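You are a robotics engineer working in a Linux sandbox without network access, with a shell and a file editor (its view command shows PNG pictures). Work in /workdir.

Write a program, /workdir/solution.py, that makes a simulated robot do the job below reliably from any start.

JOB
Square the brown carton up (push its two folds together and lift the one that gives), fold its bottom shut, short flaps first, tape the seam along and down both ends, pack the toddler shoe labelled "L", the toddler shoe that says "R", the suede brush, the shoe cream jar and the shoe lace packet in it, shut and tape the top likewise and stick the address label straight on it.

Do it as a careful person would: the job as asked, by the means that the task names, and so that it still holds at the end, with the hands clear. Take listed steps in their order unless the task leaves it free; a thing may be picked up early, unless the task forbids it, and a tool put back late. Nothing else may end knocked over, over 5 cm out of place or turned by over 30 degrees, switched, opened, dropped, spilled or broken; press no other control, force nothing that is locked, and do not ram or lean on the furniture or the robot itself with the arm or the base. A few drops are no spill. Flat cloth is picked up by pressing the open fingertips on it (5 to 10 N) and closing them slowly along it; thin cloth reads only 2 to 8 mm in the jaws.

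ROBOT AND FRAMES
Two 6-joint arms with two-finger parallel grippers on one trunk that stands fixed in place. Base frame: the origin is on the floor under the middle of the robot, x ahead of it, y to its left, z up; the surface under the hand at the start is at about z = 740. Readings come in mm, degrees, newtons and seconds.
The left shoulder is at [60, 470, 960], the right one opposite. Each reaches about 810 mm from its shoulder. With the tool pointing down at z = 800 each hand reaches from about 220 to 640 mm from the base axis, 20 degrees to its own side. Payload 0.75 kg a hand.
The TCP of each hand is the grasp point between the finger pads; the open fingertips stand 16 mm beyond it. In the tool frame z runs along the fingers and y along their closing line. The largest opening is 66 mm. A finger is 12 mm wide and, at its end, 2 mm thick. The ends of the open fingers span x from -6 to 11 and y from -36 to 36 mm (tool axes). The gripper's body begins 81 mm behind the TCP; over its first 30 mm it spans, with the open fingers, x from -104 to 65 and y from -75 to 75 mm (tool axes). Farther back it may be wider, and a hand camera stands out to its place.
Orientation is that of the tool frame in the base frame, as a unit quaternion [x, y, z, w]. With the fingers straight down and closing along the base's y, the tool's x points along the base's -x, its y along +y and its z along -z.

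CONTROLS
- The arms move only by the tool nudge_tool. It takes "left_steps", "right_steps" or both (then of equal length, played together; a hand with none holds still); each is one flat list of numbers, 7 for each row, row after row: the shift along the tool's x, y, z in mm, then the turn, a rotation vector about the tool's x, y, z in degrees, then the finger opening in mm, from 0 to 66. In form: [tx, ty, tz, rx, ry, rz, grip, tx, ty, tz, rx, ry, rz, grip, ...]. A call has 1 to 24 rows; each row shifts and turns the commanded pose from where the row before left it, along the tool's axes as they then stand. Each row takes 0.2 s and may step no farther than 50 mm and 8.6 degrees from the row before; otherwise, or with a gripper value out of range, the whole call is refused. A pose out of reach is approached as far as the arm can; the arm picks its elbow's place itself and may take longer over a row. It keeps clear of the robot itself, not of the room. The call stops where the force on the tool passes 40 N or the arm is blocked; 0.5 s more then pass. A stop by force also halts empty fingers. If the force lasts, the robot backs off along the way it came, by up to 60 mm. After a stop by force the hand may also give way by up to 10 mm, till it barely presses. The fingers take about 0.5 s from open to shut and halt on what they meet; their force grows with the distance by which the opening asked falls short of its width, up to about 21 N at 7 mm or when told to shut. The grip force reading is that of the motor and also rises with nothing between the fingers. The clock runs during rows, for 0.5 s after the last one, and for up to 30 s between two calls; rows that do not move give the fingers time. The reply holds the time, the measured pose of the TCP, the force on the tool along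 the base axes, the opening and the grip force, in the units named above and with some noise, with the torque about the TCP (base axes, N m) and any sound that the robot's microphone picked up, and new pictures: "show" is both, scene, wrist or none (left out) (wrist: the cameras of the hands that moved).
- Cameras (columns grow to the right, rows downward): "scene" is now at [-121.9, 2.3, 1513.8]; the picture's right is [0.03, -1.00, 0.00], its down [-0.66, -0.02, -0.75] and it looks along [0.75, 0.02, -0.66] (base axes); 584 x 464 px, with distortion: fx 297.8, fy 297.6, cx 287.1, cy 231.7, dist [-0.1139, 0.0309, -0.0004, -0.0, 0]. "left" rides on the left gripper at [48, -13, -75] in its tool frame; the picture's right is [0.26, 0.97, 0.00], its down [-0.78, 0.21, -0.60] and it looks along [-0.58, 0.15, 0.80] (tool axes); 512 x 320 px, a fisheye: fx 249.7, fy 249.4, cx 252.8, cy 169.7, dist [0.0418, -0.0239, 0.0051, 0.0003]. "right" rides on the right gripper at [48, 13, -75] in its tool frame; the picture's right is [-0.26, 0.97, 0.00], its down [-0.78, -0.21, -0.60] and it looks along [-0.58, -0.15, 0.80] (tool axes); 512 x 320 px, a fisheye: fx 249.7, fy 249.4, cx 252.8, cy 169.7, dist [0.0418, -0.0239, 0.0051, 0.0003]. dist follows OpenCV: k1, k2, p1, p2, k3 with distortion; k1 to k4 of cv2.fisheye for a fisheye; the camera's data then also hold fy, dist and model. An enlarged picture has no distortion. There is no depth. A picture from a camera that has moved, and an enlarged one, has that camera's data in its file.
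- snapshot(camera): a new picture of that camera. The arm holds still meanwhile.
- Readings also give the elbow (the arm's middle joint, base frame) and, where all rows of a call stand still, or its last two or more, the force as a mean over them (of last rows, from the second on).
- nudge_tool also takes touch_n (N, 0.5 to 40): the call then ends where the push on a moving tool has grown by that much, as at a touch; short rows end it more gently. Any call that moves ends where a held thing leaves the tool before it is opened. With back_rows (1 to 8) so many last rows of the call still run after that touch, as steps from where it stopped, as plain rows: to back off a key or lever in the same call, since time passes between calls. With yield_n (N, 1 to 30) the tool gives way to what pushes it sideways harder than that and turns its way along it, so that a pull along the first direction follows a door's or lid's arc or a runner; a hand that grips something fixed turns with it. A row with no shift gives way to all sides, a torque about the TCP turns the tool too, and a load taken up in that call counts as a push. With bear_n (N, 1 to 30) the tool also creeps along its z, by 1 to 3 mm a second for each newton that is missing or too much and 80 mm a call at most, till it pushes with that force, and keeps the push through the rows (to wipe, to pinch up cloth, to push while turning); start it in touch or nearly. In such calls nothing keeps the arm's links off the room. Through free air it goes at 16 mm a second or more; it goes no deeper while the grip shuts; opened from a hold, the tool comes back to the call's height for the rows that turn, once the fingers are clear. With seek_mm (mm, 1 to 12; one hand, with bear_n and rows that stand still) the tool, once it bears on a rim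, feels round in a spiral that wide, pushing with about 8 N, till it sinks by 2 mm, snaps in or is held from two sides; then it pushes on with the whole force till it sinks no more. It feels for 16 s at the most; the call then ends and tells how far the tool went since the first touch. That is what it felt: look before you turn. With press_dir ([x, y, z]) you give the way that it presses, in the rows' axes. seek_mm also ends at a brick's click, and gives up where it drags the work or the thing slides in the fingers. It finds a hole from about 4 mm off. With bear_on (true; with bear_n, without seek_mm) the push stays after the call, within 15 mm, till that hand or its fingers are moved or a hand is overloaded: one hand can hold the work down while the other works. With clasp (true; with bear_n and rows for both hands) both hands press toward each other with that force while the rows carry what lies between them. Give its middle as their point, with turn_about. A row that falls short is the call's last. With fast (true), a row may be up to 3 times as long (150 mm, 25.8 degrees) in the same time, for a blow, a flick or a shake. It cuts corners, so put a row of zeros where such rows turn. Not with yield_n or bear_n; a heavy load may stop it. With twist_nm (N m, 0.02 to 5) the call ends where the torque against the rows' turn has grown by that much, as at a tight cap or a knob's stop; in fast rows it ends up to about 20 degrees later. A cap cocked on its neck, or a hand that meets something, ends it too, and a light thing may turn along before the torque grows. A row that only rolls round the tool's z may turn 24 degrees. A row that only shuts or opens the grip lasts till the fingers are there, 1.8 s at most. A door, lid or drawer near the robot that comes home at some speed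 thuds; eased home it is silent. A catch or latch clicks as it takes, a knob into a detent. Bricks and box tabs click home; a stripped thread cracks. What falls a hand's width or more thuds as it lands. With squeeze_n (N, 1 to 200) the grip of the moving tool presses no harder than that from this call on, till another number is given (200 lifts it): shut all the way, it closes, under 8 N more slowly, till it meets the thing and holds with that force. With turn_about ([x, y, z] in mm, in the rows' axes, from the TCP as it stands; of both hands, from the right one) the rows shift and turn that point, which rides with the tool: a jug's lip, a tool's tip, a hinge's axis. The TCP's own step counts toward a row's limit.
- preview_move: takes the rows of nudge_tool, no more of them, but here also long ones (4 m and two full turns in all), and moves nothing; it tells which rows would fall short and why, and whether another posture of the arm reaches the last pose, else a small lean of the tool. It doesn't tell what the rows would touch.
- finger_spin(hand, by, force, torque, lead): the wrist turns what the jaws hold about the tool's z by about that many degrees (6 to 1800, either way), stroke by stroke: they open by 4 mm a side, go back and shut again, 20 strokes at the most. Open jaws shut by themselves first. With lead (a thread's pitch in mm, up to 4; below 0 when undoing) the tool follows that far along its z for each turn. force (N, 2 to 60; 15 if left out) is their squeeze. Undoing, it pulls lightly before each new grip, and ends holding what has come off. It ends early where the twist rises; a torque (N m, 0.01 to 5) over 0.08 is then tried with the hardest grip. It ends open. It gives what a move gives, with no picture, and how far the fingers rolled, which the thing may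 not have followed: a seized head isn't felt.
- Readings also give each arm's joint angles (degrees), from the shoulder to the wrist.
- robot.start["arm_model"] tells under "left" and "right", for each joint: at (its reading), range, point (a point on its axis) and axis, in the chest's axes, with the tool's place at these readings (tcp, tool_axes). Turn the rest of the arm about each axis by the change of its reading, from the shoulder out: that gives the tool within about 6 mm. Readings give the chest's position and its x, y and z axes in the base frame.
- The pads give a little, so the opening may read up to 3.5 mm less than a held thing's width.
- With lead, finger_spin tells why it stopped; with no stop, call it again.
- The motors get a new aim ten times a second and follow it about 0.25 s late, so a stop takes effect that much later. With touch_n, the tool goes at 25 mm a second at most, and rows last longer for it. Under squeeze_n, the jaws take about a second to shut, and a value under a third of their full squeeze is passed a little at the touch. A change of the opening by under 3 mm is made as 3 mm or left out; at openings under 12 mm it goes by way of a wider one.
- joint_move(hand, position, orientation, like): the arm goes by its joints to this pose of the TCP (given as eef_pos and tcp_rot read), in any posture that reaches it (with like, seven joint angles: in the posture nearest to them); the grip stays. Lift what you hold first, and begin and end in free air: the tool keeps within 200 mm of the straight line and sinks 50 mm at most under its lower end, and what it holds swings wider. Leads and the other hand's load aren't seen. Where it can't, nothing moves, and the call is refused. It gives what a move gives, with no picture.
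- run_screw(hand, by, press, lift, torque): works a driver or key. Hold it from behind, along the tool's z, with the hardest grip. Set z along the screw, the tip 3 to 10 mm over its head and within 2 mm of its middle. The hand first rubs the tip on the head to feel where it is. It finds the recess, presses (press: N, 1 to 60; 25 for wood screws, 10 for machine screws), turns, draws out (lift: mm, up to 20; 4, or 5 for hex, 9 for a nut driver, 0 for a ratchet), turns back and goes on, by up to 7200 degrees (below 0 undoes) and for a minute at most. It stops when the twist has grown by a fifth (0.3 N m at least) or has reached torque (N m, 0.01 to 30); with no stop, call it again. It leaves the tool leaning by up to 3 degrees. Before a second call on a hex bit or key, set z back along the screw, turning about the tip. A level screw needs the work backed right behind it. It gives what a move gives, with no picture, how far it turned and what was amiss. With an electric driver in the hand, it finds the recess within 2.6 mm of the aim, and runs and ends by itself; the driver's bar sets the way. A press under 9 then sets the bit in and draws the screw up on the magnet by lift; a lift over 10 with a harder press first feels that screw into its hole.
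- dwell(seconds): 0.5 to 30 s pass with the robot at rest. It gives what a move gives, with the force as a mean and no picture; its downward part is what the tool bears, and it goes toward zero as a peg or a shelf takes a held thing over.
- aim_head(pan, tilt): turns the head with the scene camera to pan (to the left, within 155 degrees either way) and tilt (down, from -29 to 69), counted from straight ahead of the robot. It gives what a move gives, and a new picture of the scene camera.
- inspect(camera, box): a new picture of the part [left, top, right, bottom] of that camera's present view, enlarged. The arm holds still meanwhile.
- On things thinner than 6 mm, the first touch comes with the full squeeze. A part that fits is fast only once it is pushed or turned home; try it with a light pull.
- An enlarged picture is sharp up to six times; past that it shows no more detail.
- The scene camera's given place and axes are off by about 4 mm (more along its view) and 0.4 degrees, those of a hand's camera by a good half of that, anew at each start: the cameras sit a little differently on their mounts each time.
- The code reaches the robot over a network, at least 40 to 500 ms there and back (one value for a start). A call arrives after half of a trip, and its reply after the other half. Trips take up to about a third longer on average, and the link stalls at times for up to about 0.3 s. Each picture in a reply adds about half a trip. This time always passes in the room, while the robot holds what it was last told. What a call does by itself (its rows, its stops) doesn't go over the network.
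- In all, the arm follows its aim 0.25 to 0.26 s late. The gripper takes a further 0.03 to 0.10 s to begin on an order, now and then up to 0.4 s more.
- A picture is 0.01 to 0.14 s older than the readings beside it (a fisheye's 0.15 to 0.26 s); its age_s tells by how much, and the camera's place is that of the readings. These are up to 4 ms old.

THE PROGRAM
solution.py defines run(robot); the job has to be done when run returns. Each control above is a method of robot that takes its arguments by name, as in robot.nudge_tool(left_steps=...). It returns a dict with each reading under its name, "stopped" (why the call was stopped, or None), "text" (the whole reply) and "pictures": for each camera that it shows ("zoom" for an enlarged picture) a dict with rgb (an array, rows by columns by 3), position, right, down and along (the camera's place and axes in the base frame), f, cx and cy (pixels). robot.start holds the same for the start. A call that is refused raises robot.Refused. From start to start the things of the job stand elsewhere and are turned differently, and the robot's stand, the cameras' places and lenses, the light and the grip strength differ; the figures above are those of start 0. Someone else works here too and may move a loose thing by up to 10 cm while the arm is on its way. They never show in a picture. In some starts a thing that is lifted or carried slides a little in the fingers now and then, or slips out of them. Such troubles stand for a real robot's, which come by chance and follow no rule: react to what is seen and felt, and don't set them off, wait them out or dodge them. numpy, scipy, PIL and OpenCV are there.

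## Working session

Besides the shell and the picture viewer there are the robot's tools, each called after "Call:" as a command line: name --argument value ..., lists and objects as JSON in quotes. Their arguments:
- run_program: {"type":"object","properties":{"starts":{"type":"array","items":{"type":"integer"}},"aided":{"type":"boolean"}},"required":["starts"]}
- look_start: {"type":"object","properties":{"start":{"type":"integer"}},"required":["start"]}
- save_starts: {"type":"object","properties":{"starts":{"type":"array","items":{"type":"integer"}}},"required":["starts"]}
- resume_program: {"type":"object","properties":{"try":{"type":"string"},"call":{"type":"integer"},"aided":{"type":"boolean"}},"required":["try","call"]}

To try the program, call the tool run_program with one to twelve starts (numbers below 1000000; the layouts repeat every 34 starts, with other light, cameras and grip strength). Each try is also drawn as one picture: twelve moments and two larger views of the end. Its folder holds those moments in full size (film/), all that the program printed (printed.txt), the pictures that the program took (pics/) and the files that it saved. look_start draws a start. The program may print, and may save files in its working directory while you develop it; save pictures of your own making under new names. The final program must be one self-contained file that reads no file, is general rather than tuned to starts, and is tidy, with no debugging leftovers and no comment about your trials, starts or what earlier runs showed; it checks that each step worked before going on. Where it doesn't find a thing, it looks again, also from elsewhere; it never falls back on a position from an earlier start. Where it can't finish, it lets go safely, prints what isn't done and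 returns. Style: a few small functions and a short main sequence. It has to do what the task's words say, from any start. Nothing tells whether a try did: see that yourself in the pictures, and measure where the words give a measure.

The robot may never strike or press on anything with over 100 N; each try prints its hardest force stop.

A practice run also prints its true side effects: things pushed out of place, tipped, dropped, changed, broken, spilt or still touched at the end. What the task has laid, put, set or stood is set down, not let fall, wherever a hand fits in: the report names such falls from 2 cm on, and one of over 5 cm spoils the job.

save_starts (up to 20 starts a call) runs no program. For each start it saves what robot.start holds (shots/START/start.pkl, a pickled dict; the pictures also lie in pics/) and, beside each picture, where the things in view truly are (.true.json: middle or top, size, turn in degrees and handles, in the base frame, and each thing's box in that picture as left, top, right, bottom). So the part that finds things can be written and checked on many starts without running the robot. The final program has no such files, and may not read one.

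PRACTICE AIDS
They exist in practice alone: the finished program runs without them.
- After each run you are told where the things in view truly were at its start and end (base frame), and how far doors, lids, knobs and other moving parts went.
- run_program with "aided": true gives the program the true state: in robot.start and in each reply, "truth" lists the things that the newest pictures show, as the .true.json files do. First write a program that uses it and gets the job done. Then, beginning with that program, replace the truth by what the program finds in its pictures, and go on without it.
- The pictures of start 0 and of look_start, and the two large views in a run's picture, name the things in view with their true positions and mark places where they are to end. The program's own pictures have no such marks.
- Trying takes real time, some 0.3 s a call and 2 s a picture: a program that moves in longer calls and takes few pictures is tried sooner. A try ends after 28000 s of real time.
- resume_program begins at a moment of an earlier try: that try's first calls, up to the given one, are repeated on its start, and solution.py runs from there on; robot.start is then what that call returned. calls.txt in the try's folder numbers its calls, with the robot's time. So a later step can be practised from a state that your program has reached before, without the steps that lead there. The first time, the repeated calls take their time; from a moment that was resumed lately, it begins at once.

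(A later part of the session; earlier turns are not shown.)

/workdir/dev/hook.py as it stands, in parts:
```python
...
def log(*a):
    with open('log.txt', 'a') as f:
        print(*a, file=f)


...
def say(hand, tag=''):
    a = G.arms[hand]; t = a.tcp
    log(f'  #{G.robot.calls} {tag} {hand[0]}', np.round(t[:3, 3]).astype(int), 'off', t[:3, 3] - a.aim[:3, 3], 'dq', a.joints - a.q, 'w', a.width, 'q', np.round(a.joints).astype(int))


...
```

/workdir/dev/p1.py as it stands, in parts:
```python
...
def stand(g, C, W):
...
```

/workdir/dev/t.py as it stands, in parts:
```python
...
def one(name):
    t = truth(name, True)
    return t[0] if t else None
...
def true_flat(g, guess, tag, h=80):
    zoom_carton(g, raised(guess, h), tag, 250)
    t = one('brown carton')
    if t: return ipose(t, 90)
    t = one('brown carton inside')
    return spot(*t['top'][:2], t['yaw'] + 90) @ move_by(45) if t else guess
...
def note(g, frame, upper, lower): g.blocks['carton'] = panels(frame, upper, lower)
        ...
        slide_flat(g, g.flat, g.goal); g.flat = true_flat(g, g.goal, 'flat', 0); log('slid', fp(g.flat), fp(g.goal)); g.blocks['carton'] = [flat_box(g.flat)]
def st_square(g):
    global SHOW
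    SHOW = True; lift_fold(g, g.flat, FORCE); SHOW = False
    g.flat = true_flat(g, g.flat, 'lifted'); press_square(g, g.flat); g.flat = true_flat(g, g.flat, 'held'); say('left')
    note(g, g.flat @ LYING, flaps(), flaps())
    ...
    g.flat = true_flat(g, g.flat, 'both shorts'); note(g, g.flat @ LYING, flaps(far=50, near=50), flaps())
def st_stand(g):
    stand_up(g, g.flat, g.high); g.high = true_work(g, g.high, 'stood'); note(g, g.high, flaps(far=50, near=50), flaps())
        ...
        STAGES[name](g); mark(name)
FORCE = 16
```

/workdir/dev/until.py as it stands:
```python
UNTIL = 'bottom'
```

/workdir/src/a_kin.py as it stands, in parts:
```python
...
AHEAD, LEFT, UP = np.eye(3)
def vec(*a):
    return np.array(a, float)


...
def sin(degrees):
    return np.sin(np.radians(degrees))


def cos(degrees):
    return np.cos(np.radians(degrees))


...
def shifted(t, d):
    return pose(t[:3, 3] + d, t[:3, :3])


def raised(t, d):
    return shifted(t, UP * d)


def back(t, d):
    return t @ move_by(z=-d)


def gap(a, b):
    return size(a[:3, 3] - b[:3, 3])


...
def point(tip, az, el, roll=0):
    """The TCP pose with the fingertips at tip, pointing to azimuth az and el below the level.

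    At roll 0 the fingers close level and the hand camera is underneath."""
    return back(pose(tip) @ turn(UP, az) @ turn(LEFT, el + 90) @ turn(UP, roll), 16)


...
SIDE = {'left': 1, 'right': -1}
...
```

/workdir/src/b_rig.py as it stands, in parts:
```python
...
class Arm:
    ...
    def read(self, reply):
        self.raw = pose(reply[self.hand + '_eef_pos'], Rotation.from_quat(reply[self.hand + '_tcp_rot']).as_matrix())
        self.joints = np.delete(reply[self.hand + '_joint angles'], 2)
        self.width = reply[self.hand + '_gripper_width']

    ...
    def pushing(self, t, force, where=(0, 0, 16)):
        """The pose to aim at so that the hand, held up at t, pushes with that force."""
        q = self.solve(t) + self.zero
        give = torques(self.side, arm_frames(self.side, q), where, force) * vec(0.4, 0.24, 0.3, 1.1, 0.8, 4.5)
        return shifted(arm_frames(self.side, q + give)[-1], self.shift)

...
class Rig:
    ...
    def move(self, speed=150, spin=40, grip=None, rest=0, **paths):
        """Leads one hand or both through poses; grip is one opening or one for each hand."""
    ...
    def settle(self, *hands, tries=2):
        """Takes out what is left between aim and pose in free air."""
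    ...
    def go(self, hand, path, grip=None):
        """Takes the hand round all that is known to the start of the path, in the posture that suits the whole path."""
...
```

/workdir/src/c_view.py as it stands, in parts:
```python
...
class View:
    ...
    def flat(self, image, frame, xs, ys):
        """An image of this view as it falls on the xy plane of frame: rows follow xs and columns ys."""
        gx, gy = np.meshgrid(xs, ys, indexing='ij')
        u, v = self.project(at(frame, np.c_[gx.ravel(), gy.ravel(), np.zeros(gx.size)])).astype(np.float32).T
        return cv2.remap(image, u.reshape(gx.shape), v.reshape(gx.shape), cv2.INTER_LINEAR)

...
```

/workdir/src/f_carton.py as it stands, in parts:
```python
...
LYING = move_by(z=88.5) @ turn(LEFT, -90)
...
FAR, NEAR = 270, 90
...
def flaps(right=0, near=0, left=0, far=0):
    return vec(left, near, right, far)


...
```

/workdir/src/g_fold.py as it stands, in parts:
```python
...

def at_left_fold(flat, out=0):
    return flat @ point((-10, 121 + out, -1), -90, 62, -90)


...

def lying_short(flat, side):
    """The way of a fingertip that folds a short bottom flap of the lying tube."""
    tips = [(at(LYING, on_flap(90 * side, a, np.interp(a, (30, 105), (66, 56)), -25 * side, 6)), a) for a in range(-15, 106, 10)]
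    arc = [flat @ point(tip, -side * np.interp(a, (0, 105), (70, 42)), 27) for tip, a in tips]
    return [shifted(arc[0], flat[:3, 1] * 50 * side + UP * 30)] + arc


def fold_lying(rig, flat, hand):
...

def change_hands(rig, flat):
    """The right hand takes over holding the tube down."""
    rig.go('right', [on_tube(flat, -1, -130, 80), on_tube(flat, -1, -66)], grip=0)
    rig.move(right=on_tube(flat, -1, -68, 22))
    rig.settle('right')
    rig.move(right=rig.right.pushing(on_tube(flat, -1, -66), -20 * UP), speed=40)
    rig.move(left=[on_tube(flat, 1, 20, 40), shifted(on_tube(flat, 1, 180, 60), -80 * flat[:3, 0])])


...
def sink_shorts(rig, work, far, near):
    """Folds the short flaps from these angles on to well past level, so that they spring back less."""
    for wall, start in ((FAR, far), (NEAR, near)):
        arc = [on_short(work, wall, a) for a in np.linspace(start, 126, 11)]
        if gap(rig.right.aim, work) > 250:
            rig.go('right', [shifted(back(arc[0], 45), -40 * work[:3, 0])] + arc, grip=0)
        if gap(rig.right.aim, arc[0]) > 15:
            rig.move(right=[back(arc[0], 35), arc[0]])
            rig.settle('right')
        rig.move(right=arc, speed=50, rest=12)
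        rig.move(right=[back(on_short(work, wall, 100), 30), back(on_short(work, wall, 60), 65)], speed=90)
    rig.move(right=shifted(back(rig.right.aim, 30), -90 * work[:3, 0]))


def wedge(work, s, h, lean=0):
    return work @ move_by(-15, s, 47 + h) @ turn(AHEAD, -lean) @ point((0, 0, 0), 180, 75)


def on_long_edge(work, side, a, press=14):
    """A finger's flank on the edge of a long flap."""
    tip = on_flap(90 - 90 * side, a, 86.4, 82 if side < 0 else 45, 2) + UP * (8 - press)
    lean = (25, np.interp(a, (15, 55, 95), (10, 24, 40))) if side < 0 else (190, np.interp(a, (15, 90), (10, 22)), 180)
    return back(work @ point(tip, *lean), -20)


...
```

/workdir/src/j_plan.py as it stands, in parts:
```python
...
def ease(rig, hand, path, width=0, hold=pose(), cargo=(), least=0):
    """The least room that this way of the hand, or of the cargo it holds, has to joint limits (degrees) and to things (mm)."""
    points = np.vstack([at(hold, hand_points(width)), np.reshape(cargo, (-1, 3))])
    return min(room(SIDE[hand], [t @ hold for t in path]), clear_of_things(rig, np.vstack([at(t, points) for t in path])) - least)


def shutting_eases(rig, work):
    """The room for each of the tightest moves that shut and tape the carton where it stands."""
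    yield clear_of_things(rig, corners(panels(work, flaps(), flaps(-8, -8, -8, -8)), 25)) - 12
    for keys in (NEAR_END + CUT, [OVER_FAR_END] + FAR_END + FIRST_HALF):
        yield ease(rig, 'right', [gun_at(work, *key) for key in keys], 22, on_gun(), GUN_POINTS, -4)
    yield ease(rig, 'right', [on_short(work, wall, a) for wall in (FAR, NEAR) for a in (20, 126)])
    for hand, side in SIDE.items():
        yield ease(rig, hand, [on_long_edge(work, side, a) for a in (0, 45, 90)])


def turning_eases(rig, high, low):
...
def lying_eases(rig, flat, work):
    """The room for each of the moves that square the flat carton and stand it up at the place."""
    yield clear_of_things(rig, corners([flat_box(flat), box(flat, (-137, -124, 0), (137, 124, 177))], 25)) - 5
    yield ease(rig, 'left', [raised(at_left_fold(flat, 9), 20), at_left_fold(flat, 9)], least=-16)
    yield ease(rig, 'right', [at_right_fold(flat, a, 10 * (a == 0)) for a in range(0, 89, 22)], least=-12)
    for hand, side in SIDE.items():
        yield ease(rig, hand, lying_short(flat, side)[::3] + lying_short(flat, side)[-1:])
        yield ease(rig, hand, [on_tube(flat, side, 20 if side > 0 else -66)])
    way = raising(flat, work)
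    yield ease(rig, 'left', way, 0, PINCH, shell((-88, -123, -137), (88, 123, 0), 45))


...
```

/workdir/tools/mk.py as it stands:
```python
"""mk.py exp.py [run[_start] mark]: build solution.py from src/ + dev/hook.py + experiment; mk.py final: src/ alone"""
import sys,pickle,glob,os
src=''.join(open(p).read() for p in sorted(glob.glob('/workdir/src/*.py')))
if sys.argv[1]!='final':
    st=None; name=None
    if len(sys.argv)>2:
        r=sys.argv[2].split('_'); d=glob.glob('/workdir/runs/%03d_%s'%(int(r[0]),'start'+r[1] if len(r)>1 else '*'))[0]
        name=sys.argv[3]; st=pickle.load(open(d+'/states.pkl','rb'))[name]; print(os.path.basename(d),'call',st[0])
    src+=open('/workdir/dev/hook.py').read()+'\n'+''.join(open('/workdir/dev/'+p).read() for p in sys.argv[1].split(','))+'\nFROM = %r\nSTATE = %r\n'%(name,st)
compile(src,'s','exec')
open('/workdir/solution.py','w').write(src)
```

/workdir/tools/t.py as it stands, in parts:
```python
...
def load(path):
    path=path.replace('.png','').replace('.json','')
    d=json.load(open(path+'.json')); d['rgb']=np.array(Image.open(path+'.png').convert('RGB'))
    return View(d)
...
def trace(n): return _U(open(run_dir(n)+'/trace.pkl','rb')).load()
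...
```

```bash
cd /workdir && cat src/c_view.py src/d_cal.py src/e_things.py; cat tools/tv.py tools/u.py
```

```text
# ---------------------------------------------------------------- pictures

class View:
    """A picture with its camera's model."""

    def __init__(self, picture):
        self.rgb = np.ascontiguousarray(picture['rgb'])
        self.f, self.c = vec(picture['f'], picture.get('fy', picture['f'])), vec(picture['cx'], picture['cy'])
        self.fisheye, self.dist = picture.get('model') == 'fisheye', vec(*picture.get('dist', np.zeros(5)))
        self.pose = pose(picture['position'], Rotation.from_matrix(np.c_[picture['right'], picture['down'], picture['along']]).as_matrix())
        self.hidden = np.zeros(self.rgb.shape[:2], np.uint8)

    def hide(self, points):
        """Marks what lies behind the hull of these points as not seen."""
        points = points[at(inv(self.pose), points)[:, 2] > 5]
        if len(points) > 2:
            cv2.fillConvexPoly(self.hidden, cv2.convexHull(self.project(points).clip(-9999, 9999).astype(np.int32)), 1)

    def sample(self, image, pixels):
        """The image's values at these pixels; NaN where it shows nothing of the scene."""
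        u, v = np.moveaxis(pixels, -1, 0)
        seen = map_coordinates(self.hidden, [v, u], order=0, cval=1) == 0
        return np.where(seen, map_coordinates(image, [v, u], order=1), np.nan)

    def project(self, points):
        p, k = at(inv(self.pose), np.atleast_2d(points)), self.dist
        if self.fisheye:
            r = np.hypot(p[:, 0], p[:, 1]) + 1e-9
            a = np.arctan2(r, p[:, 2])
            xy = p[:, :2] * (a * np.polyval([*k[3::-1], 1], np.minimum(a, 1.5) ** 2) / r)[:, None]
        else:
            x, y = (p[:, :2] / np.maximum(p[:, 2:], 1e-3)).T
            r2 = np.minimum(x * x + y * y, 4)
            g = np.polyval([k[4], k[1], k[0], 1], r2)
            xy = np.c_[x * g + 2 * k[2] * x * y + k[3] * (r2 + 2 * x * x), y * g + k[2] * (r2 + 2 * y * y) + 2 * k[3] * x * y]
        return xy * self.f + self.c

    def flat(self, image, frame, xs, ys):
        """An image of this view as it falls on the xy plane of frame: rows follow xs and columns ys."""
        gx, gy = np.meshgrid(xs, ys, indexing='ij')
        u, v = self.project(at(frame, np.c_[gx.ravel(), gy.ravel(), np.zeros(gx.size)])).astype(np.float32).T
        return cv2.remap(image, u.reshape(gx.shape), v.reshape(gx.shape), cv2.INTER_LINEAR)

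    def colour(self, hues, saturation, value):
        """Where the hue (-60 to 300) lies in that range and saturation and value (0 to 1) are at least those."""
        h, s, v = cv2.split(cv2.cvtColor(cv2.GaussianBlur(self.rgb, (0, 0), 0.7).astype(np.float32) / 255, cv2.COLOR_RGB2HSV))
        h = (h + 60) % 360 - 60
        return ((h >= hues[0]) & (h <= hues[1]) & (s >= saturation) & (v >= value)).astype(np.float32)


def likely_places(view, image, shape, window, yaws, step=4):
    """Poses within the window (x from, to, y from, to) where the image fills the shape's outline and not a ring round it, best first."""
    body = np.vstack(shape)
    level = move_by(z=TABLE + (body[:, 2].min() + body[:, 2].max()) / 2)
    eye = at(inv(level), view.pose[:3, 3]) - (np.mean(window[:2]), np.mean(window[2:]), 0)
    far = np.linalg.norm(body[:, :2], axis=1).max()
    ring = max(3, int(far / 7 / step))
    n = int((far + np.ptp(body[:, 2])) / step) + ring
    xs, ys = (np.arange(low - n * step, high + n * step, step) for low, high in (window[:2], window[2:]))
    plan = view.flat(np.where(view.hidden, 0, image - 0.2).astype(np.float32), level, xs, ys)
    found = []
    for yaw in yaws:
        inside = np.zeros((2 * n + 1, 2 * n + 1), np.float32)
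        for part in shape:
            rays = at(inv(level) @ spot(0, 0, yaw), part) - eye
            shadow = eye - rays * eye[2] / rays[:, 2:]
            cv2.fillConvexPoly(inside, cv2.convexHull((16 * (shadow[:, 1::-1] / step + n)).astype(np.int32)), 1, shift=4)
        round_it = cv2.dilate(inside, None, iterations=ring) - inside
        score = cv2.matchTemplate(plan, inside / inside.sum() - round_it / round_it.sum(), cv2.TM_CCORR)
        for _ in range(4):
            i, j = np.unravel_index(score.argmax(), score.shape)
            found.append((float(score[i, j]), spot(xs[i + n], ys[j + n], yaw)))
            cv2.circle(score, (int(j), int(i)), int(far / step), -1, -1)
    places = []
    for score, t in sorted(found, key=lambda f: -f[0]):
        if all(gap(t, other) > 0.7 * far for _, other in places):
            places.append((score, t))
    return places


def find_edges(view, image, points, outer, reach, least):
    """Searches from the points toward the outer points and back, within reach mm, for where the image falls off most.

    Gives the pixels found, the directions across the edge, and which of the points have an edge."""
    pixels = view.project(points)
    across = view.project(outer[0]) - pixels
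    along = view.project(outer[1]) - pixels
    normal = along[:, ::-1] * (1, -1) / np.linalg.norm(along, axis=1, keepdims=True)
    normal *= np.sign((normal * across).sum(1, keepdims=True))
    reach = np.maximum(reach * view.f[0] / np.linalg.norm(points - view.pose[:3, 3], axis=1), 1.5)[:, None]
    s = np.arange(-reach.max() - 2, reach.max() + 2.1, 0.5)
    profile = view.sample(image, pixels[:, None] + s[:, None] * normal[:, None])
    s, fall = s[2:-2], np.nan_to_num(profile[:, :-4] - profile[:, 4:])
    peak = (fall * np.clip(1 - 0.5 * (s / reach) ** 2, 0, None) * (abs(s) <= reach)).argmax(1)
    best = fall[np.arange(len(peak)), peak]
    weight = np.clip(fall - 0.6 * best[:, None], 0, None) * (abs(s - s[peak][:, None]) < 2.2) + 1e-9
    return pixels + normal * ((weight * s).sum(1) / weight.sum(1))[:, None], normal, best > least


def misfit(view, points, edges):
    pixels, normal, found = edges
    return ((view.project(points) - pixels) * normal).sum(1)[found]


def improve(residual, z, noise, rounds=3):
    """Robust least squares from z on, for parameters that are scaled to be about 0 +- 1 beforehand."""
    for _ in range(rounds):
        r = residual(z)
        slope = np.array([(residual(z + 0.01 * d) - r) / 0.01 for d in np.eye(len(z))]).reshape(len(z), -1)
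        weighted = slope / (noise ** 2 + 2 * r ** 2)
        z = z - np.linalg.solve(weighted @ slope.T + np.eye(len(z)), weighted @ r + z)
    return z


# ---------------------------------------------------------------- the flat carton, and what it tells of arms and cameras

CARD = (22, 48), 0.22, 0.3


def lens(side):
    """The hand camera in the tool frame."""
    return move_by(48, -13 * side, -75) @ turn(UP, 90 - 15 * side) @ turn(AHEAD, -36.7)


def hide_fingers(view, side, width):
    tool = view.pose @ inv(lens(side))
    for s in (1, -1):
        view.hide(at(tool, np.vstack([np.linspace((x * 9, s * (width / 2 + y * 5 - 3), 19), (x * 24, s * (width / 2 + y * 45 - 3), -75), 12)
                                      for x in (-1, 1) for y in (0, 1)])))


def flat_edges():
    """Points on the upper flaps' edges of the flat carton, the way out at each, and which of them belong to its outline."""
    rows = []
    for s in (1, -1):
        rows += [(s * 136.9, y, s, 0, 1) for y in np.linspace(-280, -60, 12)]
        rows += [(s * x, y, 0, out, outline) for x in np.linspace(60, 120, 5)
                 for y, out, outline in ((-287.1, -1, 1), (117.5, 1, 1), (-52.8, 1, 0), (-47.2, -1, 0))]
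    rows += [(129.5, y, 1, 0, 2) for y in np.linspace(-40, 110, 8)] + [(-129.5, y, -1, 0, 2) for y in np.linspace(-40, 110, 8)]
    x, y, dx, dy, outline = np.transpose(rows)
    return np.c_[x, y, np.interp(y, (-50, 120), (13.7, 7.7))], np.c_[dx, dy, 0 * x], outline


def match_flat(view, flat, reach):
    points, out, outline = flat_edges()
    outer = at(flat, points + out), at(flat, points + np.cross(UP, out))
    clear = at(flat, points)[:, 0] > (215 if view.fisheye else 255)
    if reach > 6:
        pixels, normal, found = find_edges(view, cv2.GaussianBlur(view.colour(*CARD), (0, 0), 1), at(flat, points), outer, reach, 0.4)
        return pixels, normal, found & clear & (outline > 0)
    pixels, normal, found = find_edges(view, cv2.GaussianBlur(view.rgb[..., 0] / 255, (0, 0), 0.6), at(flat, points), outer, reach, 0.07)
    return pixels, normal, found & clear & (outline < 2)


def calibrate(rig, flat, shots):
    """Fits the joints' zeros, the cameras' mounts and the flat carton's pose to pictures of it: (arm or None, joints, view)."""
    spread = np.r_[np.tile(np.r_[[0.5] * 3, [2.5] * 3, [1.5] * 6, [0.2] * 3], 2), 3, 3, 4, [0.3] * 3, 30, 30, 5]
    given = [view.pose for _, _, view in shots]
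    mount = lambda x: pose(x[:3], from_rotvec(x[3:]))
    home, points = vec(10, 0, 105, 0, 75, 0), flat_edges()[0]

    def apply(z):
        x = z * spread
        for arm, y in zip(rig.arms.values(), (x[:15], x[15:30])):
            arm.zero, arm.mount = y[:6], mount(y[9:])
            arm.shift = y[6:9] + (arm_frames(arm.side, home)[-1] - arm_frames(arm.side, home + y[:6])[-1])[:3, 3]
        rig.head_mount = mount(x[30:36])
        for (arm, joints, view), t in zip(shots, given):
            view.pose = arm.error(joints) @ t @ arm.mount if arm else t @ rig.head_mount
        return flat @ move_by(*x[36:38]) @ turn(UP, x[38])

    def residual(z):
        placed = at(apply(z), points)
        return np.concatenate([misfit(view, placed, e) for (_, _, view), e in zip(shots, edges)])

    z = np.zeros(len(spread))
    for reach in (45, 25, 12, 5, 3, 2):
        edges = [match_flat(view, apply(z), reach) for _, _, view in shots]
        z = improve(residual, z, reach / 3)
    rig.debug = z * spread, residual(z), edges
    return apply(z)


def looking(side, target, far, az, el, roll):
    """A hand pose from which its camera sees the target, that far off, above the fingers."""
    hand = point((0, 0, 0), bearing(target - shoulder(side)) + az * side, el, roll * side)
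    return shifted(hand, target - at(hand @ lens(side), (0, -0.2 * far, far)))


def find_flat(rig):
    outline = [prism(oblong(272, 405, 0, -85), 12)]
    score, flat = likely_places(rig.overview, rig.overview.colour(*CARD), outline, (220, 620, -120, 330), range(-27, 37, 3), 5)[0]
    expect(score > 0.4, 'the flat carton is not to be seen')
    return flat


def survey_flat(rig, flat):
    """Looks at the flat carton with all three cameras, from wrist postures that differ widely."""
    shots = [(None, None, rig.zoom(at(flat, (0, -85, 10)), 240))]
    for hand, side in SIDE.items():
        for az, el, roll in ((0, 88, 0), (-30, 70, 70), (10, 52, 140), (30, 70, -70), (-10, 52, -140)):
            poses = (looking(side, at(flat, (0, y * side - 85, 12)), 240, az, el - lower, roll) for y in (40, 90, 140) for lower in (0, 12, 24))
            for t in list(filter(lambda t: room(side, [t]) > 8 and t[2, 3] > 855, poses))[:1]:
                rig.go(hand, [t])
                shots.append((rig.arms[hand], rig.arms[hand].joints, rig.snap(hand)))
        rig.park(hand)
    return calibrate(rig, flat, shots)


# ---------------------------------------------------------------- finding the loose things

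def prism(outline, *heights):
    return np.array([(x, y, z) for x, y in outline for z in heights], float)


def circle(x, y, r):
    return [(x + r * cos(a), y + r * sin(a)) for a in range(0, 360, 15)]


def oblong(length, width, x=0, y=0):
    return list(product((x - length / 2, x + length / 2), (y - width / 2, y + width / 2)))


SOLE = [(x, s * y) for x, y in ((-65, 4), (-60, 14), (-50, 20), (-35, 22), (25, 28), (45, 24), (58, 14), (65, 4)) for s in (1, -1)]
UPPER_OF_SHOE = [(x, s * y, z) for x, y, z in ((-62, 4, 43), (-55, 12, 43), (-35, 17, 41), (10, 12, 43), (38, 12, 32), (60, 6, 20)) for s in (1, -1)]
SHAPES = {'shoe': [np.vstack([prism(SOLE, 1, 12), UPPER_OF_SHOE])],
          'brush': [np.vstack([prism(oblong(94, 33), 14, 27), prism(oblong(86, 26), 4)])],
          'jar': [prism(circle(0, 0, 26), 1, 38)],
          'packet': [prism(oblong(75, 40), 0, 22)],
          'gun': [prism(circle(37, 9, 55), 5, 52), prism(oblong(125, 19, -89.5, -17), 12, 45)],
          'label': [prism(oblong(114, 76), 75)]}


def stands_out(view, near):
    """How much each pixel differs from the grey table round that place: 0 for the table or a shadow, 1 for a thing."""
    rgb = cv2.GaussianBlur(view.rgb, (0, 0), 0.6).astype(np.float32) + 8
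    round_it = view.project(np.c_[near[:2] + shell((-130, -130, 0), (130, 130, 0), 12)[:, :2], np.full(1058, TABLE)])
    samples = np.array([view.sample(rgb[..., c], round_it) for c in range(3)]).T
    samples = samples[np.isfinite(samples[:, 0])]
    if len(samples) < 20:
        return np.zeros(rgb.shape[:2], np.float32)
    vivid = np.ptp(samples, axis=1) / samples.max(1) + samples.max(1) / 400
    ratio = rgb / np.median(samples[vivid <= np.percentile(vivid, 40)], axis=0).astype(np.float32)
    return np.tanh(1.6 * np.ptp(ratio, axis=2) + 0.7 * np.clip(ratio.mean(2) - 1.5, 0, None))


def silhouette(view, points):
    """Points along the outline that this convex body shows, with the way out and the way along at each."""
    eye, middle = view.pose[:3, 3], points.mean(0)
    rays = at(inv(pose(eye, Rotation.align_vectors([middle - eye], [UP])[0].as_matrix())), points)
    hull = points[cv2.convexHull((1000 * rays[:, :2] / rays[:, 2:]).astype(np.float32), returnPoints=False)[:, 0]]
    rows = [(a + (b - a) * s, (b - a) / size(b - a)) for a, b in zip(hull, np.roll(hull, -1, 0))
            for n in [1 + int(size(b - a) / 7)] for s in (np.arange(n) + 0.5) / n]
    on, along = np.array(rows).transpose(1, 0, 2)
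    return on, (on + 0.05 * (on - middle), on + along)


def fit_shape(view, image, shape, guess, reaches=(12, 7, 4, 3), least=0.18):
    """The pose near the guess at which the shape's outline lies on the image's edges, and the share of it that does."""
    placed = lambda z: guess @ move_by(*z[:2] * 25) @ turn(UP, z[2] * 15)
    z = np.zeros(3)
    for reach in reaches:
        outlines = [silhouette(view, at(placed(z), part)) for part in shape]
        edges = [find_edges(view, image, on, outer, reach, least) for on, outer in outlines]
        own = [at(inv(placed(z)), on) for on, _ in outlines]
        residual = lambda z: np.concatenate([misfit(view, at(placed(z), p), e) for p, e in zip(own, edges)])
        scale = view.f[0] / gap(view.pose, guess)
        z = improve(residual, z, scale * reach / 2.5, rounds=2)
    seen = sum(np.isfinite(view.sample(image, view.project(on))).sum() for on, _ in outlines)
    return placed(z), (np.abs(residual(z)) < 2.5 * scale).sum() / max(seen, 0.6 * sum(map(len, own)))


def likeness(view, kind, near):
    """How much each pixel looks like a part of that kind of thing, and an image whose edges are its outline."""
    if kind == 'label':
        white, scale = cv2.GaussianBlur(view.rgb.min(2).astype(np.float32) / 255, (0, 0), 0.6), view.f[0] / size(near - view.pose[:3, 3])
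        plain = cv2.morphologyEx(white, cv2.MORPH_CLOSE, np.ones((1 + 2 * int(4 * scale),) * 2))
        return np.tanh((plain - cv2.GaussianBlur(plain, (0, 0), 14 * scale)) / 0.03) * np.clip(2 * plain, 0, 1), 5 * plain
    apart = stands_out(view, near)
    red, teal = view.colour((-30, 17), 0.25, 0.1), view.colour((120, 220), 0.2, 0.1)
    if kind == 'gun':
        return np.maximum(view.colour((-30, 45), 0.25, 0.2), 0.6 * apart), apart + view.rgb[..., 0] / 255
    return {'jar': teal, 'packet': red}.get(kind, apart * (1 - red) * (1 - teal)), apart


def heel_dark(view, shoe):
    """How much darker a shoe is over its opening than at the like place toward its toe."""
    grey = view.rgb.mean(2)
    shade = lambda s: np.nanmean(np.r_[128, view.sample(grey, view.project(at(shoe, shell((s * -42, -5, 39), (s * -16, 5, 40), 4))))])
    return (shade(-1) - shade(1)) / (shade(-1) + shade(1))


def find(view, kind, window):
    """The poses of things of that kind in the window, the surest first."""
    like, edges = likeness(view, kind, vec(np.mean(window[:2]), np.mean(window[2:]), TABLE))
    yaws = {'jar': [0], 'gun': range(-48, 49, 6), 'label': range(-60, 61, 6)}.get(kind, range(0, 360 if kind == 'shoe' else 180, 12))
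    found = []
    for fill, guess in likely_places(view, like, SHAPES[kind], window, yaws)[:5]:
        guesses = [guess, guess @ turn(UP, 180)] if kind == 'shoe' else [guess]
        fits = [fit_shape(view, edges, SHAPES[kind], g) for g in guesses]
        place, share = max(fits, key=lambda f: heel_dark(view, f[0]))
        sure = fill * share * (np.clip(2 * heel_dark(view, place), 0, 1) if kind == 'shoe' else 1)
        LOG.append((kind, fill, share, sure, place))
        if sure > SURE[kind]:
            found.append((sure, place))
    return [place for _, place in sorted(found, key=lambda f: -f[0])]


def find_placard(view):
    """The foot of the leaflet that stands at the back of the table."""
    foot = [prism([(0, -215), (0, 215), (130, 250), (130, -250)], 0)]
    return likely_places(view, stands_out(view, vec(600, 0, TABLE)), foot, (560, 860, -200, 260), range(-20, 21, 2), 5)[0][1]
LOG = []
SURE = dict.fromkeys(SHAPES, 0.1)
"""tv.py run start from to: calls with each moved hand's offset from its aim (calibrated-free), joint deviation and the truth"""
exec(open('/workdir/tools/u.py').read())
d=rdir(int(sys.argv[1]),sys.argv[2]); T=trace(d); a,b=map(int,sys.argv[3:5]); last=None
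def fl(tr):
    o=[]
    for t in tr:
        if 'carton' in t['name'] and 'inside' not in t['name']:
            n=t['name'][13:].replace(' flap','').replace('back','K').replace('front','F').replace('left','L').replace('right','R').replace(' bottom','b').replace(' top','t').replace(' wall','w')
            if 'now' not in t: o.append('%s y%.0f t%s'%([int(x) for x in t['centre']],t['yaw'],t['tilt']))
            elif abs(t['now'])>=1 and n not in('Kw','Rw'): o.append('%s=%.0f'%(n,t['now']))
    return ' '.join(sorted(o))
for e in T:
    if a<=e['n']<=b:
        s='%d %s %s'%(e['n'],e['name'][:5],'/'.join(x for x in e['at'] if x not in('move','dev_main') and not x.startswith('st_'))[-22:]); r=e['r']
        for h,side in SIDE.items():
            if h+'_eef_pos' in r and (last is None or e['n']==a or size(e['q'][h]-last['q'][h])>1e-6 or r['stopped']):
                q=np.delete(r[h+'_joint angles'],2); off=(arm_frames(side,q)[-1]-arm_frames(side,e['q'][h])[-1])[:3,3]
                s+=' |%s %s off %s F %s q3 %d q5 %d'%(h[0],e['aim'][h][:3,3].astype(int),off.round().astype(int),np.round(r[h+'_contact_force']).astype(int),q[2],q[4])
        print(s.replace('[ ','[').replace('  ',' ').replace('  ',' '),fl(r.get('truth',[])) if e['pics'] else '',r.get('heard') or '',(r.get('stopped') or '')[:90])
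    last=e
"""helpers for the src/ generation"""
import sys,json,pickle,glob,os,time
from PIL import Image
exec(compile(''.join(open(p).read() for p in sorted(glob.glob('/workdir/src/*.py'))),'src','exec'))
np.set_printoptions(precision=1,suppress=True,linewidth=200)
def load(path):
    path=path.replace('.png','').replace('.json','')
    d=json.load(open(path+'.json')); d['rgb']=np.array(Image.open(path+'.png').convert('RGB'))
    return View(d)
def save(a,n='a'): Image.fromarray(a).save(f'/workdir/v/{n}.png')
def rdir(n,s=None): return glob.glob('/workdir/runs/%03d_%s'%(n,'*' if s is None else f'start{s}'))[0]
def rdirs(n): return sorted(glob.glob('/workdir/runs/%03d_*'%n),key=lambda d:int(d.split('start')[1]))
def trace(d): return pickle.load(open(d+'/trace.pkl','rb'))
def shots(d):
    """(trace entry, camera, View) for each picture of a run"""
    fs=[f for f in sorted(glob.glob(d+'/pics/*.png'),key=lambda f:int(os.path.basename(f).split('_')[0])) if '/000_' not in f]
    es=[(t,c) for t in trace(d) for c in t['pics']]
    return [(t,c,f) for (t,c),f in zip(es,fs[len(fs)-len(es):])]
def tile(I,c,scale=1):
    I=[cv2.resize(i,None,fx=scale,fy=scale,interpolation=cv2.INTER_AREA) for i in I]
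    h=max(i.shape[0] for i in I); w=max(i.shape[1] for i in I)
    I=[np.pad(i,((0,h-i.shape[0]),(0,w-i.shape[1]),(0,0))) for i in I]; I+=[I[0]*0]*(-len(I)%c)
    return np.vstack([np.hstack(I[i:i+c]) for i in range(0,len(I),c)])
def text(im,s,k=.6): return cv2.putText(np.ascontiguousarray(im),str(s),(4,int(26*k)),0,k,(0,255,0),2 if k>.5 else 1)
def things(s):
    out={}
    for c in ('scene','left','right'):
        for t in json.load(open(f'/workdir/shots/{s}/pics/000_{c}.true.json'))['things']:
            n=t['name']
            if n=='toddler shoe' and n in out and out[n]['centre']!=t['centre']: n='toddler shoe2'
            out.setdefault(n,t)
    return out
```

```bash
cd /workdir && for s in 12 27 6 29; do echo "-- $s"; cut -c1-200 runs/067_start$s/log.txt | grep -v "^==" | head -16; done
```

```text
-- 12
     T flat [441, 100, 742] y-90 t0 inside[396, 100, 828] y-90 tNone
flat (441 100 0) (441 100 0) res 0.14 467
placard (710 0 0) high (375 -10 62) flat goal (430 100 -10)
     T flat Fb=0 Kb=0 Kw=178 Lb=0 Lw=2 Rb=-0 [436, 98, 742] y-96 t0 inside[392, 102, 828] y-96 tNone
slid (436 98 -6) (430 100 -10)
     T lifted Kb=0 Kw=100 Lb=0 Lw=80 Rb=-0 Rw=80 [442, 97, 742] y-96 t0 inside[397, 101, 829] y-96 tNone
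     T held Kb=0 Kw=86 Lb=0 Lw=94 Rb=-0 Rw=94 [441, 98, 742] y-96 t0 inside[397, 102, 828] y-96 tNone
  #61  l [437 128 935] off [ 8.6 -5.8 40.5] dq [-0.4 -3.8 -0.8  1.  -0.8 -0.5] w 0.0 q [ 39  18  95  14  43 -35]
     T right short Kb=-1 Kw=88 Lb=0 Lw=92 Rb=40 Rw=92 [452, 108, 742] y-92 t0 inside[407, 110, 828] y-92 tNone
  #77  r [440  31 930] off [ 8.3 12.3 54.8] dq [ 0.  -3.8 -1.4  0.5 -1.8 -0.2] w 0.0 q [  50   36   69    9   42 -102]
     T both shorts Kb=-0 Kw=94 Lb=39 Lw=86 Rb=40 Rw=86 [462, 110, 742] y-99 t0 inside[418, 117, 829] y-99 tNone
     T stood Fb=-2 Ft=1 Kb=-2 Kw=96 Lb=39 Rb=40 Rw=84 [338, -87, 876] y-27 t90 inside[377, -9, 921] y-27 tNone
   #115 STOP ['st_bottom', 'shut', 'sink_shorts', 'move'] stopped in row 10 (right hand): the force on the tool passed its limit at 43 N (the readings are from after the stop); the commanded pose is n
FAIL Trouble('stopped in row 10 (right hand): the force on the tool passed its limit at 43 N (the readings are from after the stop); the commanded pose is now the measured one') [('dev_main', 1504), (
-- 27
     T flat [290, 147, 742] y-79 t0 inside[246, 138, 828] y-79 tNone
flat (290 146 11) (290 147 11) res 0.14 323
placard (640 5 0) high (375 5 62) flat goal (400 161 5)
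     T flat Kb=0 Kw=178 Lb=0 Lw=2 Rb=0 [396, 161, 742] y-85 t0 inside[352, 157, 828] y-85 tNone
slid (396 161 5) (400 161 5)
     T lifted Kb=0 Kw=96 Lb=0 Lw=84 Rb=0 Rw=84 [402, 149, 742] y-84 t0 inside[358, 144, 828] y-84 tNone
     T held Fb=0 Kb=0 Kw=157 Lb=0 Lw=23 Rb=0 [398, 226, 742] y-87 t0 inside[353, 224, 828] y-87 tNone
  #60  l [382 186 900] off [ 0.9  1.6 -0. ] dq [-0.3  0.1  0.   0.3 -0.  -0.6] w 0.0 q [ 37   9 113  13  39 -25]
     T right short Fb=0 Kb=0 Kw=157 Lb=0 Lw=23 [398, 226, 742] y-87 t0 inside[353, 224, 828] y-87 tNone
FAIL Trouble('a place is out of reach of the right arm') [('dev_main', 1504), ('st_shorts', 1442), ('change_hands', 888), ('go', 407)]
-- 6
     T flat [395, 34, 742] y-105 t0 inside[352, 46, 828] y-105 tNone
flat (394 38 -15) (395 34 -15) res 0.13 409
placard (655 -115 0) high (375 -40 62) flat goal (385 38 0)
     T flat Fb=0 Kw=178 Lb=0 Lw=2 Rb=0 [388, 37, 742] y-92 t0 inside[343, 38, 828] y-92 tNone
slid (388 37 -2) (385 38 0)
     T lifted Kb=0 Kw=99 Lb=0 Lw=81 Rb=0 Rw=81 [392, 28, 742] y-91 t0 inside[348, 29, 829] y-91 tNone
     T held Kb=0 Kw=84 Lb=0 Lw=96 Rb=0 Rw=96 [391, 29, 742] y-91 t0 inside[346, 30, 828] y-91 tNone
  #66  l [387  60 935] off [ 9.3 -7.  43.6] dq [-0.3 -3.9 -1.   0.  -1.  -0.1] w 0.0 q [ 50  22  89   4  46 -14]
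   #72 STOP ['dev_main', 'st_shorts', 'fold_lying', 'move'] stopped in row 15 (left hand): the force on the tool passed its limit at 43 N (the readings are from after the stop); the commanded pose is 
FAIL Trouble('stopped in row 15 (left hand): the force on the tool passed its limit at 43 N (the readings are from after the stop); the commanded pose is now the measured one') [('dev_main', 1504), ('
-- 29
     T flat Lb=0 Lw=2 [425, 200, 742] y-85 t0 inside[380, 196, 828] y-85 tNone
flat (424 202 5) (425 200 5) res 0.11 462
placard (650 105 -2) high (375 -10 62) flat goal (400 187 5)
     T flat Fb=0 Kb=0 Kw=178 Lb=0 Lw=2 Rb=0 [404, 188, 742] y-85 t0 inside[359, 184, 828] y-85 tNone
slid (404 188 5) (400 187 5)
   #53 STOP ['dev_main', 'st_square', 'lift_fold', 'move'] stopped in row 2 (left hand): the force on the tool passed its limit at 40 N (the readings are from after the stop); the commanded pose is no
FAIL Trouble('stopped in row 2 (left hand): the force on the tool passed its limit at 40 N (the readings are from after the stop); the commanded pose is now the measured one') [('dev_main', 1504), ('s
```

```bash
cd /workdir && python3 - <<'E'
import re
p='src/b_rig.py'; s=open(p).read()
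s=s.replace("vec(0.4, 0.24, 0.3, 1.1, 0.8, 4.5)","vec(0.3, 0.15, 0.2, 0.8, 0.6, 3.5)"); open(p,'w').write(s)
p='src/g_fold.py'; s=open(p).read()
a=s.index("def at_left_fold"); b=s.index("def lying_short")
s=s[:a]+'''def at_left_fold(flat, a, out=0):
    rise = np.interp(a, (56, 88), (0, 22))
    return flat @ point((-10, 121 + out - rise * cos(a), 2 + rise), -90, np.interp(a, (24, 80), (62, 47)), -90)


def at_right_fold(flat, a, out=0):
    return flat @ point((-10, -119 - 170 * cos(a) - 4 * sin(a) - out, max(168 * sin(a) - 4, 7)), 90 - 40 * sin(a), 74 - 19 * sin(a), 90 - 40 * sin(a))


def on_tube(flat, side, y, h=0):
    return flat @ (point((0, y, 177 + h), -60, 64) if side > 0 else point((0, y, 177 + h), 60, 54, -90))


def lift_fold(rig, flat, force):
    """Pushes the two folds together and lifts the right one till the walls stand."""
    left, right, inward = rig.left, rig.right, flat[:3, 1]
    angles = [0, 4, 8, 12, 16] + list(range(24, 89, 8)) + [91]
    rig.go('left', [raised(at_left_fold(flat, 0, 9), 80)] + [at_left_fold(flat, a) for a in angles], grip=0)
    rig.go('right', [raised(at_right_fold(flat, 0, 10), 80)] + [at_right_fold(flat, a) for a in angles], grip=0)
    rig.move(left=raised(at_left_fold(flat, 0, 9), 15), right=raised(at_right_fold(flat, 0, 10), 15))
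    rig.settle(*SIDE)
    rig.move(left=at_left_fold(flat, 0, 9), right=at_right_fold(flat, 0, 10), speed=40)
    rig.move(left=at_left_fold(flat, 0), right=at_right_fold(flat, 0), speed=25)
    squeeze = inward * np.interp(angles, (10, 24, 48), (force, 7, 2))[:, None]
    stop = [left.pushing(at_left_fold(flat, a), -f) for a, f in zip(angles, squeeze)]
    arc = [right.pushing(at_right_fold(flat, a), f) for a, f in zip(angles, squeeze)]
    rig.move(left=stop[:5], right=arc[:5], speed=25)
    rig.move(left=stop[5:], right=arc[5:], speed=70, rest=10)


def press_tube(rig, flat, hand):
    """Holds the tube square by pressing on its top."""
    arm = rig.arms[hand]
    tip = on_tube(flat, arm.side, 20 if arm.side > 0 else -66)
    rig.move(**{hand: raised(tip, 14)})
    rig.settle(hand)
    rig.move(speed=30, rest=1, **{hand: arm.pushing(tip, -18 * UP)})


def take_over_left(rig, flat):
    rig.move(left=at_left_fold(flat, 90, 15), speed=15)
    rig.move(left=[raised(at_left_fold(flat, 90, 50), 130), flat @ point((0, 150, 240), -75, 60, -45), on_tube(flat, 1, 20, 40)])
    press_tube(rig, flat, 'left')
    rig.move(right=at_right_fold(flat, 90, 50), speed=60)


'''+s[b:]
a=s.index("def change_hands"); b=s.index("PINCH =")
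s=s[:a]+'''def take_over_right(rig, flat):
    rig.go('right', [on_tube(flat, -1, -130, 80), on_tube(flat, -1, -66)], grip=0)
    press_tube(rig, flat, 'right')
    rig.move(left=[on_tube(flat, 1, 20, 40), shifted(on_tube(flat, 1, 180, 60), -80 * flat[:3, 0])])


'''+s[b:]
s=s.replace('''        if gap(rig.right.aim, work) > 250:
            rig.go('right', [shifted(back(arc[0], 45), -40 * work[:3, 0])] + arc, grip=0)
        if gap(rig.right.aim, arc[0]) > 15:
''','''        if gap(rig.right.aim, arc[0]) > 15:
            if wall == FAR:
                rig.go('right', [shifted(back(arc[0], 45), -40 * work[:3, 0])] + arc, grip=0)
''')
open(p,'w').write(s)
p='src/j_plan.py'; s=open(p).read()
s=s.replace("[raised(at_left_fold(flat, 9), 20), at_left_fold(flat, 9)]","[at_left_fold(flat, a, 9) for a in (0, 50, 90)]")
s=s.replace("""        yield ease(rig, hand, [on_long_edge(work, side, a) for a in (0, 45, 90)])
""","""        yield ease(rig, hand, [on_long_edge(work, side, a) for a in (0, 45, 90)])
    yield ease(rig, 'left', [wedge(work, 10, 60, 14), wedge(work, 0, -35)], 66)
""")
open(p,'w').write(s)
p='dev/t.py'; s=open(p).read()
a=s.index("def st_square"); b=s.index("def st_stand")
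s=s[:a]+'''def wall_now():
    t = one('brown carton left wall') or one('brown carton right wall')
    return t['now'] if t else 90
def true_up(g, hand, tag):
    for _ in range(3):
        g.flat = true_flat(g, g.flat, tag); a = wall_now(); say(hand)
        if abs(a - 90) < 1.3: break
        g.move(speed=25, rest=2, **{hand: shifted(g.arms[hand].aim, g.flat[:3, 1] * 170 * cos(a))})
def st_square(g):
    lift_fold(g, g.flat, FORCE)
    g.flat = true_flat(g, g.flat, 'lifted'); take_over_left(g, g.flat); true_up(g, 'left', 'held')
    note(g, g.flat @ LYING, flaps(), flaps())
def st_shorts(g):
    fold_lying(g, g.flat, 'right'); g.flat = true_flat(g, g.flat, 'right short'); note(g, g.flat @ LYING, flaps(far=50), flaps())
    take_over_right(g, g.flat); true_up(g, 'right', 'held2'); fold_lying(g, g.flat, 'left')
    g.move(right=[raised(g.right.aim, 60), shifted(g.right.aim, UP * 100 - g.flat[:3, 1] * 160)])
    g.flat = true_flat(g, g.flat, 'both shorts'); note(g, g.flat @ LYING, flaps(far=50, near=50), flaps())
'''+s[b:]
s=s.replace("FORCE = 16","FORCE = 20")
open(p,'w').write(s)
E
python3 - <<'E'
import pickle
T=pickle.load(open('/workdir/runs/067_start12/trace.pkl','rb'))
for e in T:
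    if e.get('tag')=='held':
        for t in e['r']['truth']:
            if 'carton' in t['name']: print({k:v for k,v in t.items() if k not in ('box',)})
E
cat tools/w2.py | head -30
```

```text
{'name': 'brown carton', 'centre': [441.0, 98.0, 742.0], 'size': [240.0, 101.0, 4.0], 'yaw': -96.0, 'tilt': 0, 'foot_top_z': [740.0, 743.0]}
{'name': 'brown carton inside', 'top': [397.0, 102.0, 828.0], 'size': [228.0, 158.0], 'yaw': -96.0}
{'name': 'brown carton back wall', 'centre': [442.0, 109.0, 915.0], 'moves': 'turns', 'axis': [-1.0, 0.1, 0.0], 'pivot': [431.0, -10.0, 913.0], 'now': 86.2, 'shut_open': [90.0, 0.0]}
{'name': 'brown carton back bottom flap', 'centre': [349.0, 118.0, 915.0], 'handles': [[310.0, 83.0, 915.0]], 'moves': 'turns', 'axis': [-0.1, -1.0, 0.0], 'pivot': [392.0, 114.0, 915.0], 'now': 0.0, 'shut_open': [90.0, 0.0]}
{'name': 'brown carton back top flap', 'centre': [536.0, 100.0, 915.0], 'handles': [[570.0, 97.0, 915.0]], 'moves': 'turns', 'axis': [0.1, 1.0, 0.0], 'pivot': [493.0, 104.0, 915.0], 'now': 0.0, 'shut_open': [90.0, 0.0]}
{'name': 'brown carton right wall', 'centre': [430.0, -18.0, 829.0], 'moves': 'turns', 'axis': [-1.0, 0.1, 0.0], 'pivot': [429.0, -22.0, 743.0], 'now': 93.8, 'shut_open': [90.0, 0.0]}
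{'name': 'brown carton right bottom flap', 'centre': [340.0, -9.0, 828.0], 'handles': [[305.0, -7.0, 801.0]], 'moves': 'turns', 'axis': [-0.01, -0.07, -1.0], 'pivot': [383.0, -13.0, 828.0], 'now': -0.0, 'shut_open': [90.0, 0.0]}
{'name': 'brown carton left wall', 'centre': [454.0, 225.0, 828.0], 'moves': 'turns', 'axis': [-1.0, 0.1, 0.0], 'pivot': [454.0, 229.0, 913.0], 'now': 93.8, 'shut_open': [90.0, 0.0]}
{'name': 'brown carton right top flap', 'centre': [519.0, -26.0, 828.0], 'handles': [[554.0, -30.0, 828.0]], 'moves': 'turns', 'axis': [0.01, 0.07, 1.0], 'pivot': [476.0, -22.0, 828.0], 'now': -0.0, 'shut_open': [90.0, 0.0]}
{'name': 'brown carton left bottom flap', 'centre': [364.0, 234.0, 828.0], 'handles': [[330.0, 239.0, 855.0]], 'moves': 'turns', 'axis': [0.01, 0.07, 1.0], 'pivot': [407.0, 229.0, 828.0], 'now': 0.0, 'shut_open': [90.0, 0.0]}
exec(open('/workdir/tools/w.py').read().split("if __name__=='__main__':\n  for s in map")[0])
def why(rig,gen):
    global room,clear_of_things
    r0,c0=room,clear_of_things; note=[]
    def r1(side,path):
        f=tracks(side,path)
        if not f: note.append('unreach'); return -99
        r,t=max(f,key=lambda x:x[0]); j=np.minimum(t-LIMITS[0],LIMITS[1]-t).min(0)
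        k={'q%d'%(j.argmin()+1):j.min(),'straight':t[:,2].min()-35,'sing':abs(t[:,4]).min()-5}; n=min(k,key=k.get)
        note.append('%s %d'%(n if k[n]<=r+.01 else 'jump',r)); return r
    def c1(rig,P):
        d={n:distance(P,b) for n,b in dict(rig.blocks,stand=[STAND]).items()}; n=min(d,key=d.get); note.append('%s %d'%(n,d[n])); return d[n]
    room,clear_of_things=r1,c1; out=[]
    for i,v in enumerate(gen()):
        if v<LIM: out.append('%d:'%i+'/'.join(n for n in note if n=='unreach' or int(n.split()[1])<LIM+5))
        note.clear()
    room,clear_of_things=r0,c0
    return ' '.join(out)
LIM=9
for s in map(int,sys.argv[1:] or range(34)):
    rig,F,G,A,I=fake_rig(s)
    W=best_place(work_places(ON_FLAPS,(375,5)),lambda w:shutting_eases(rig,w)); F2=choose_flat_place(rig,F,W); f=lambda t:'(%d %d %d)'%(t[0,3],t[1,3],round(yaw_of(t)))
    U=best_place(work_places(UPRIGHT,W[:2,3]),lambda w:turning_eases(rig,W,w))
    print(s,f(F),'->',f(F2) if F2 is not F else '=',why(rig,lambda:lying_eases(rig,F2,W)),'| W',f(W),why(rig,lambda:shutting_eases(rig,W)),'| U',f(U),why(rig,lambda:turning_eases(rig,W,U)),flush=True)
```

```bash
cd /workdir && echo "UNTIL = 'label'" > dev/until.py && python3 tools/mk.py t.py,until.py && cat > tools/lg.sh <<'E'
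#!/bin/bash
# lg.sh run [from-pattern]: the logs of a run
for d in $(ls -d /workdir/runs/$(printf %03d $1)_start* | sort -V); do echo "-- $(basename $d)"; if [ -n "$2" ]; then sed -n "/$2/,\$p" $d/log.txt; else cat $d/log.txt; fi | sed -e 's/ inside\[[^]]*\] y[-0-9]* tNone//' -e 's/[A-Z][bt]=-\?[01] //g' -e 's/Kw=[0-9]* //' -e 's/ (the readings are.*measured one.//' -e 's/ (the readings are.*//' -e 's/ real .*//' | cut -c1-${W:-230}; done
E
chmod +x tools/lg.sh
```

```text
(no output)
```

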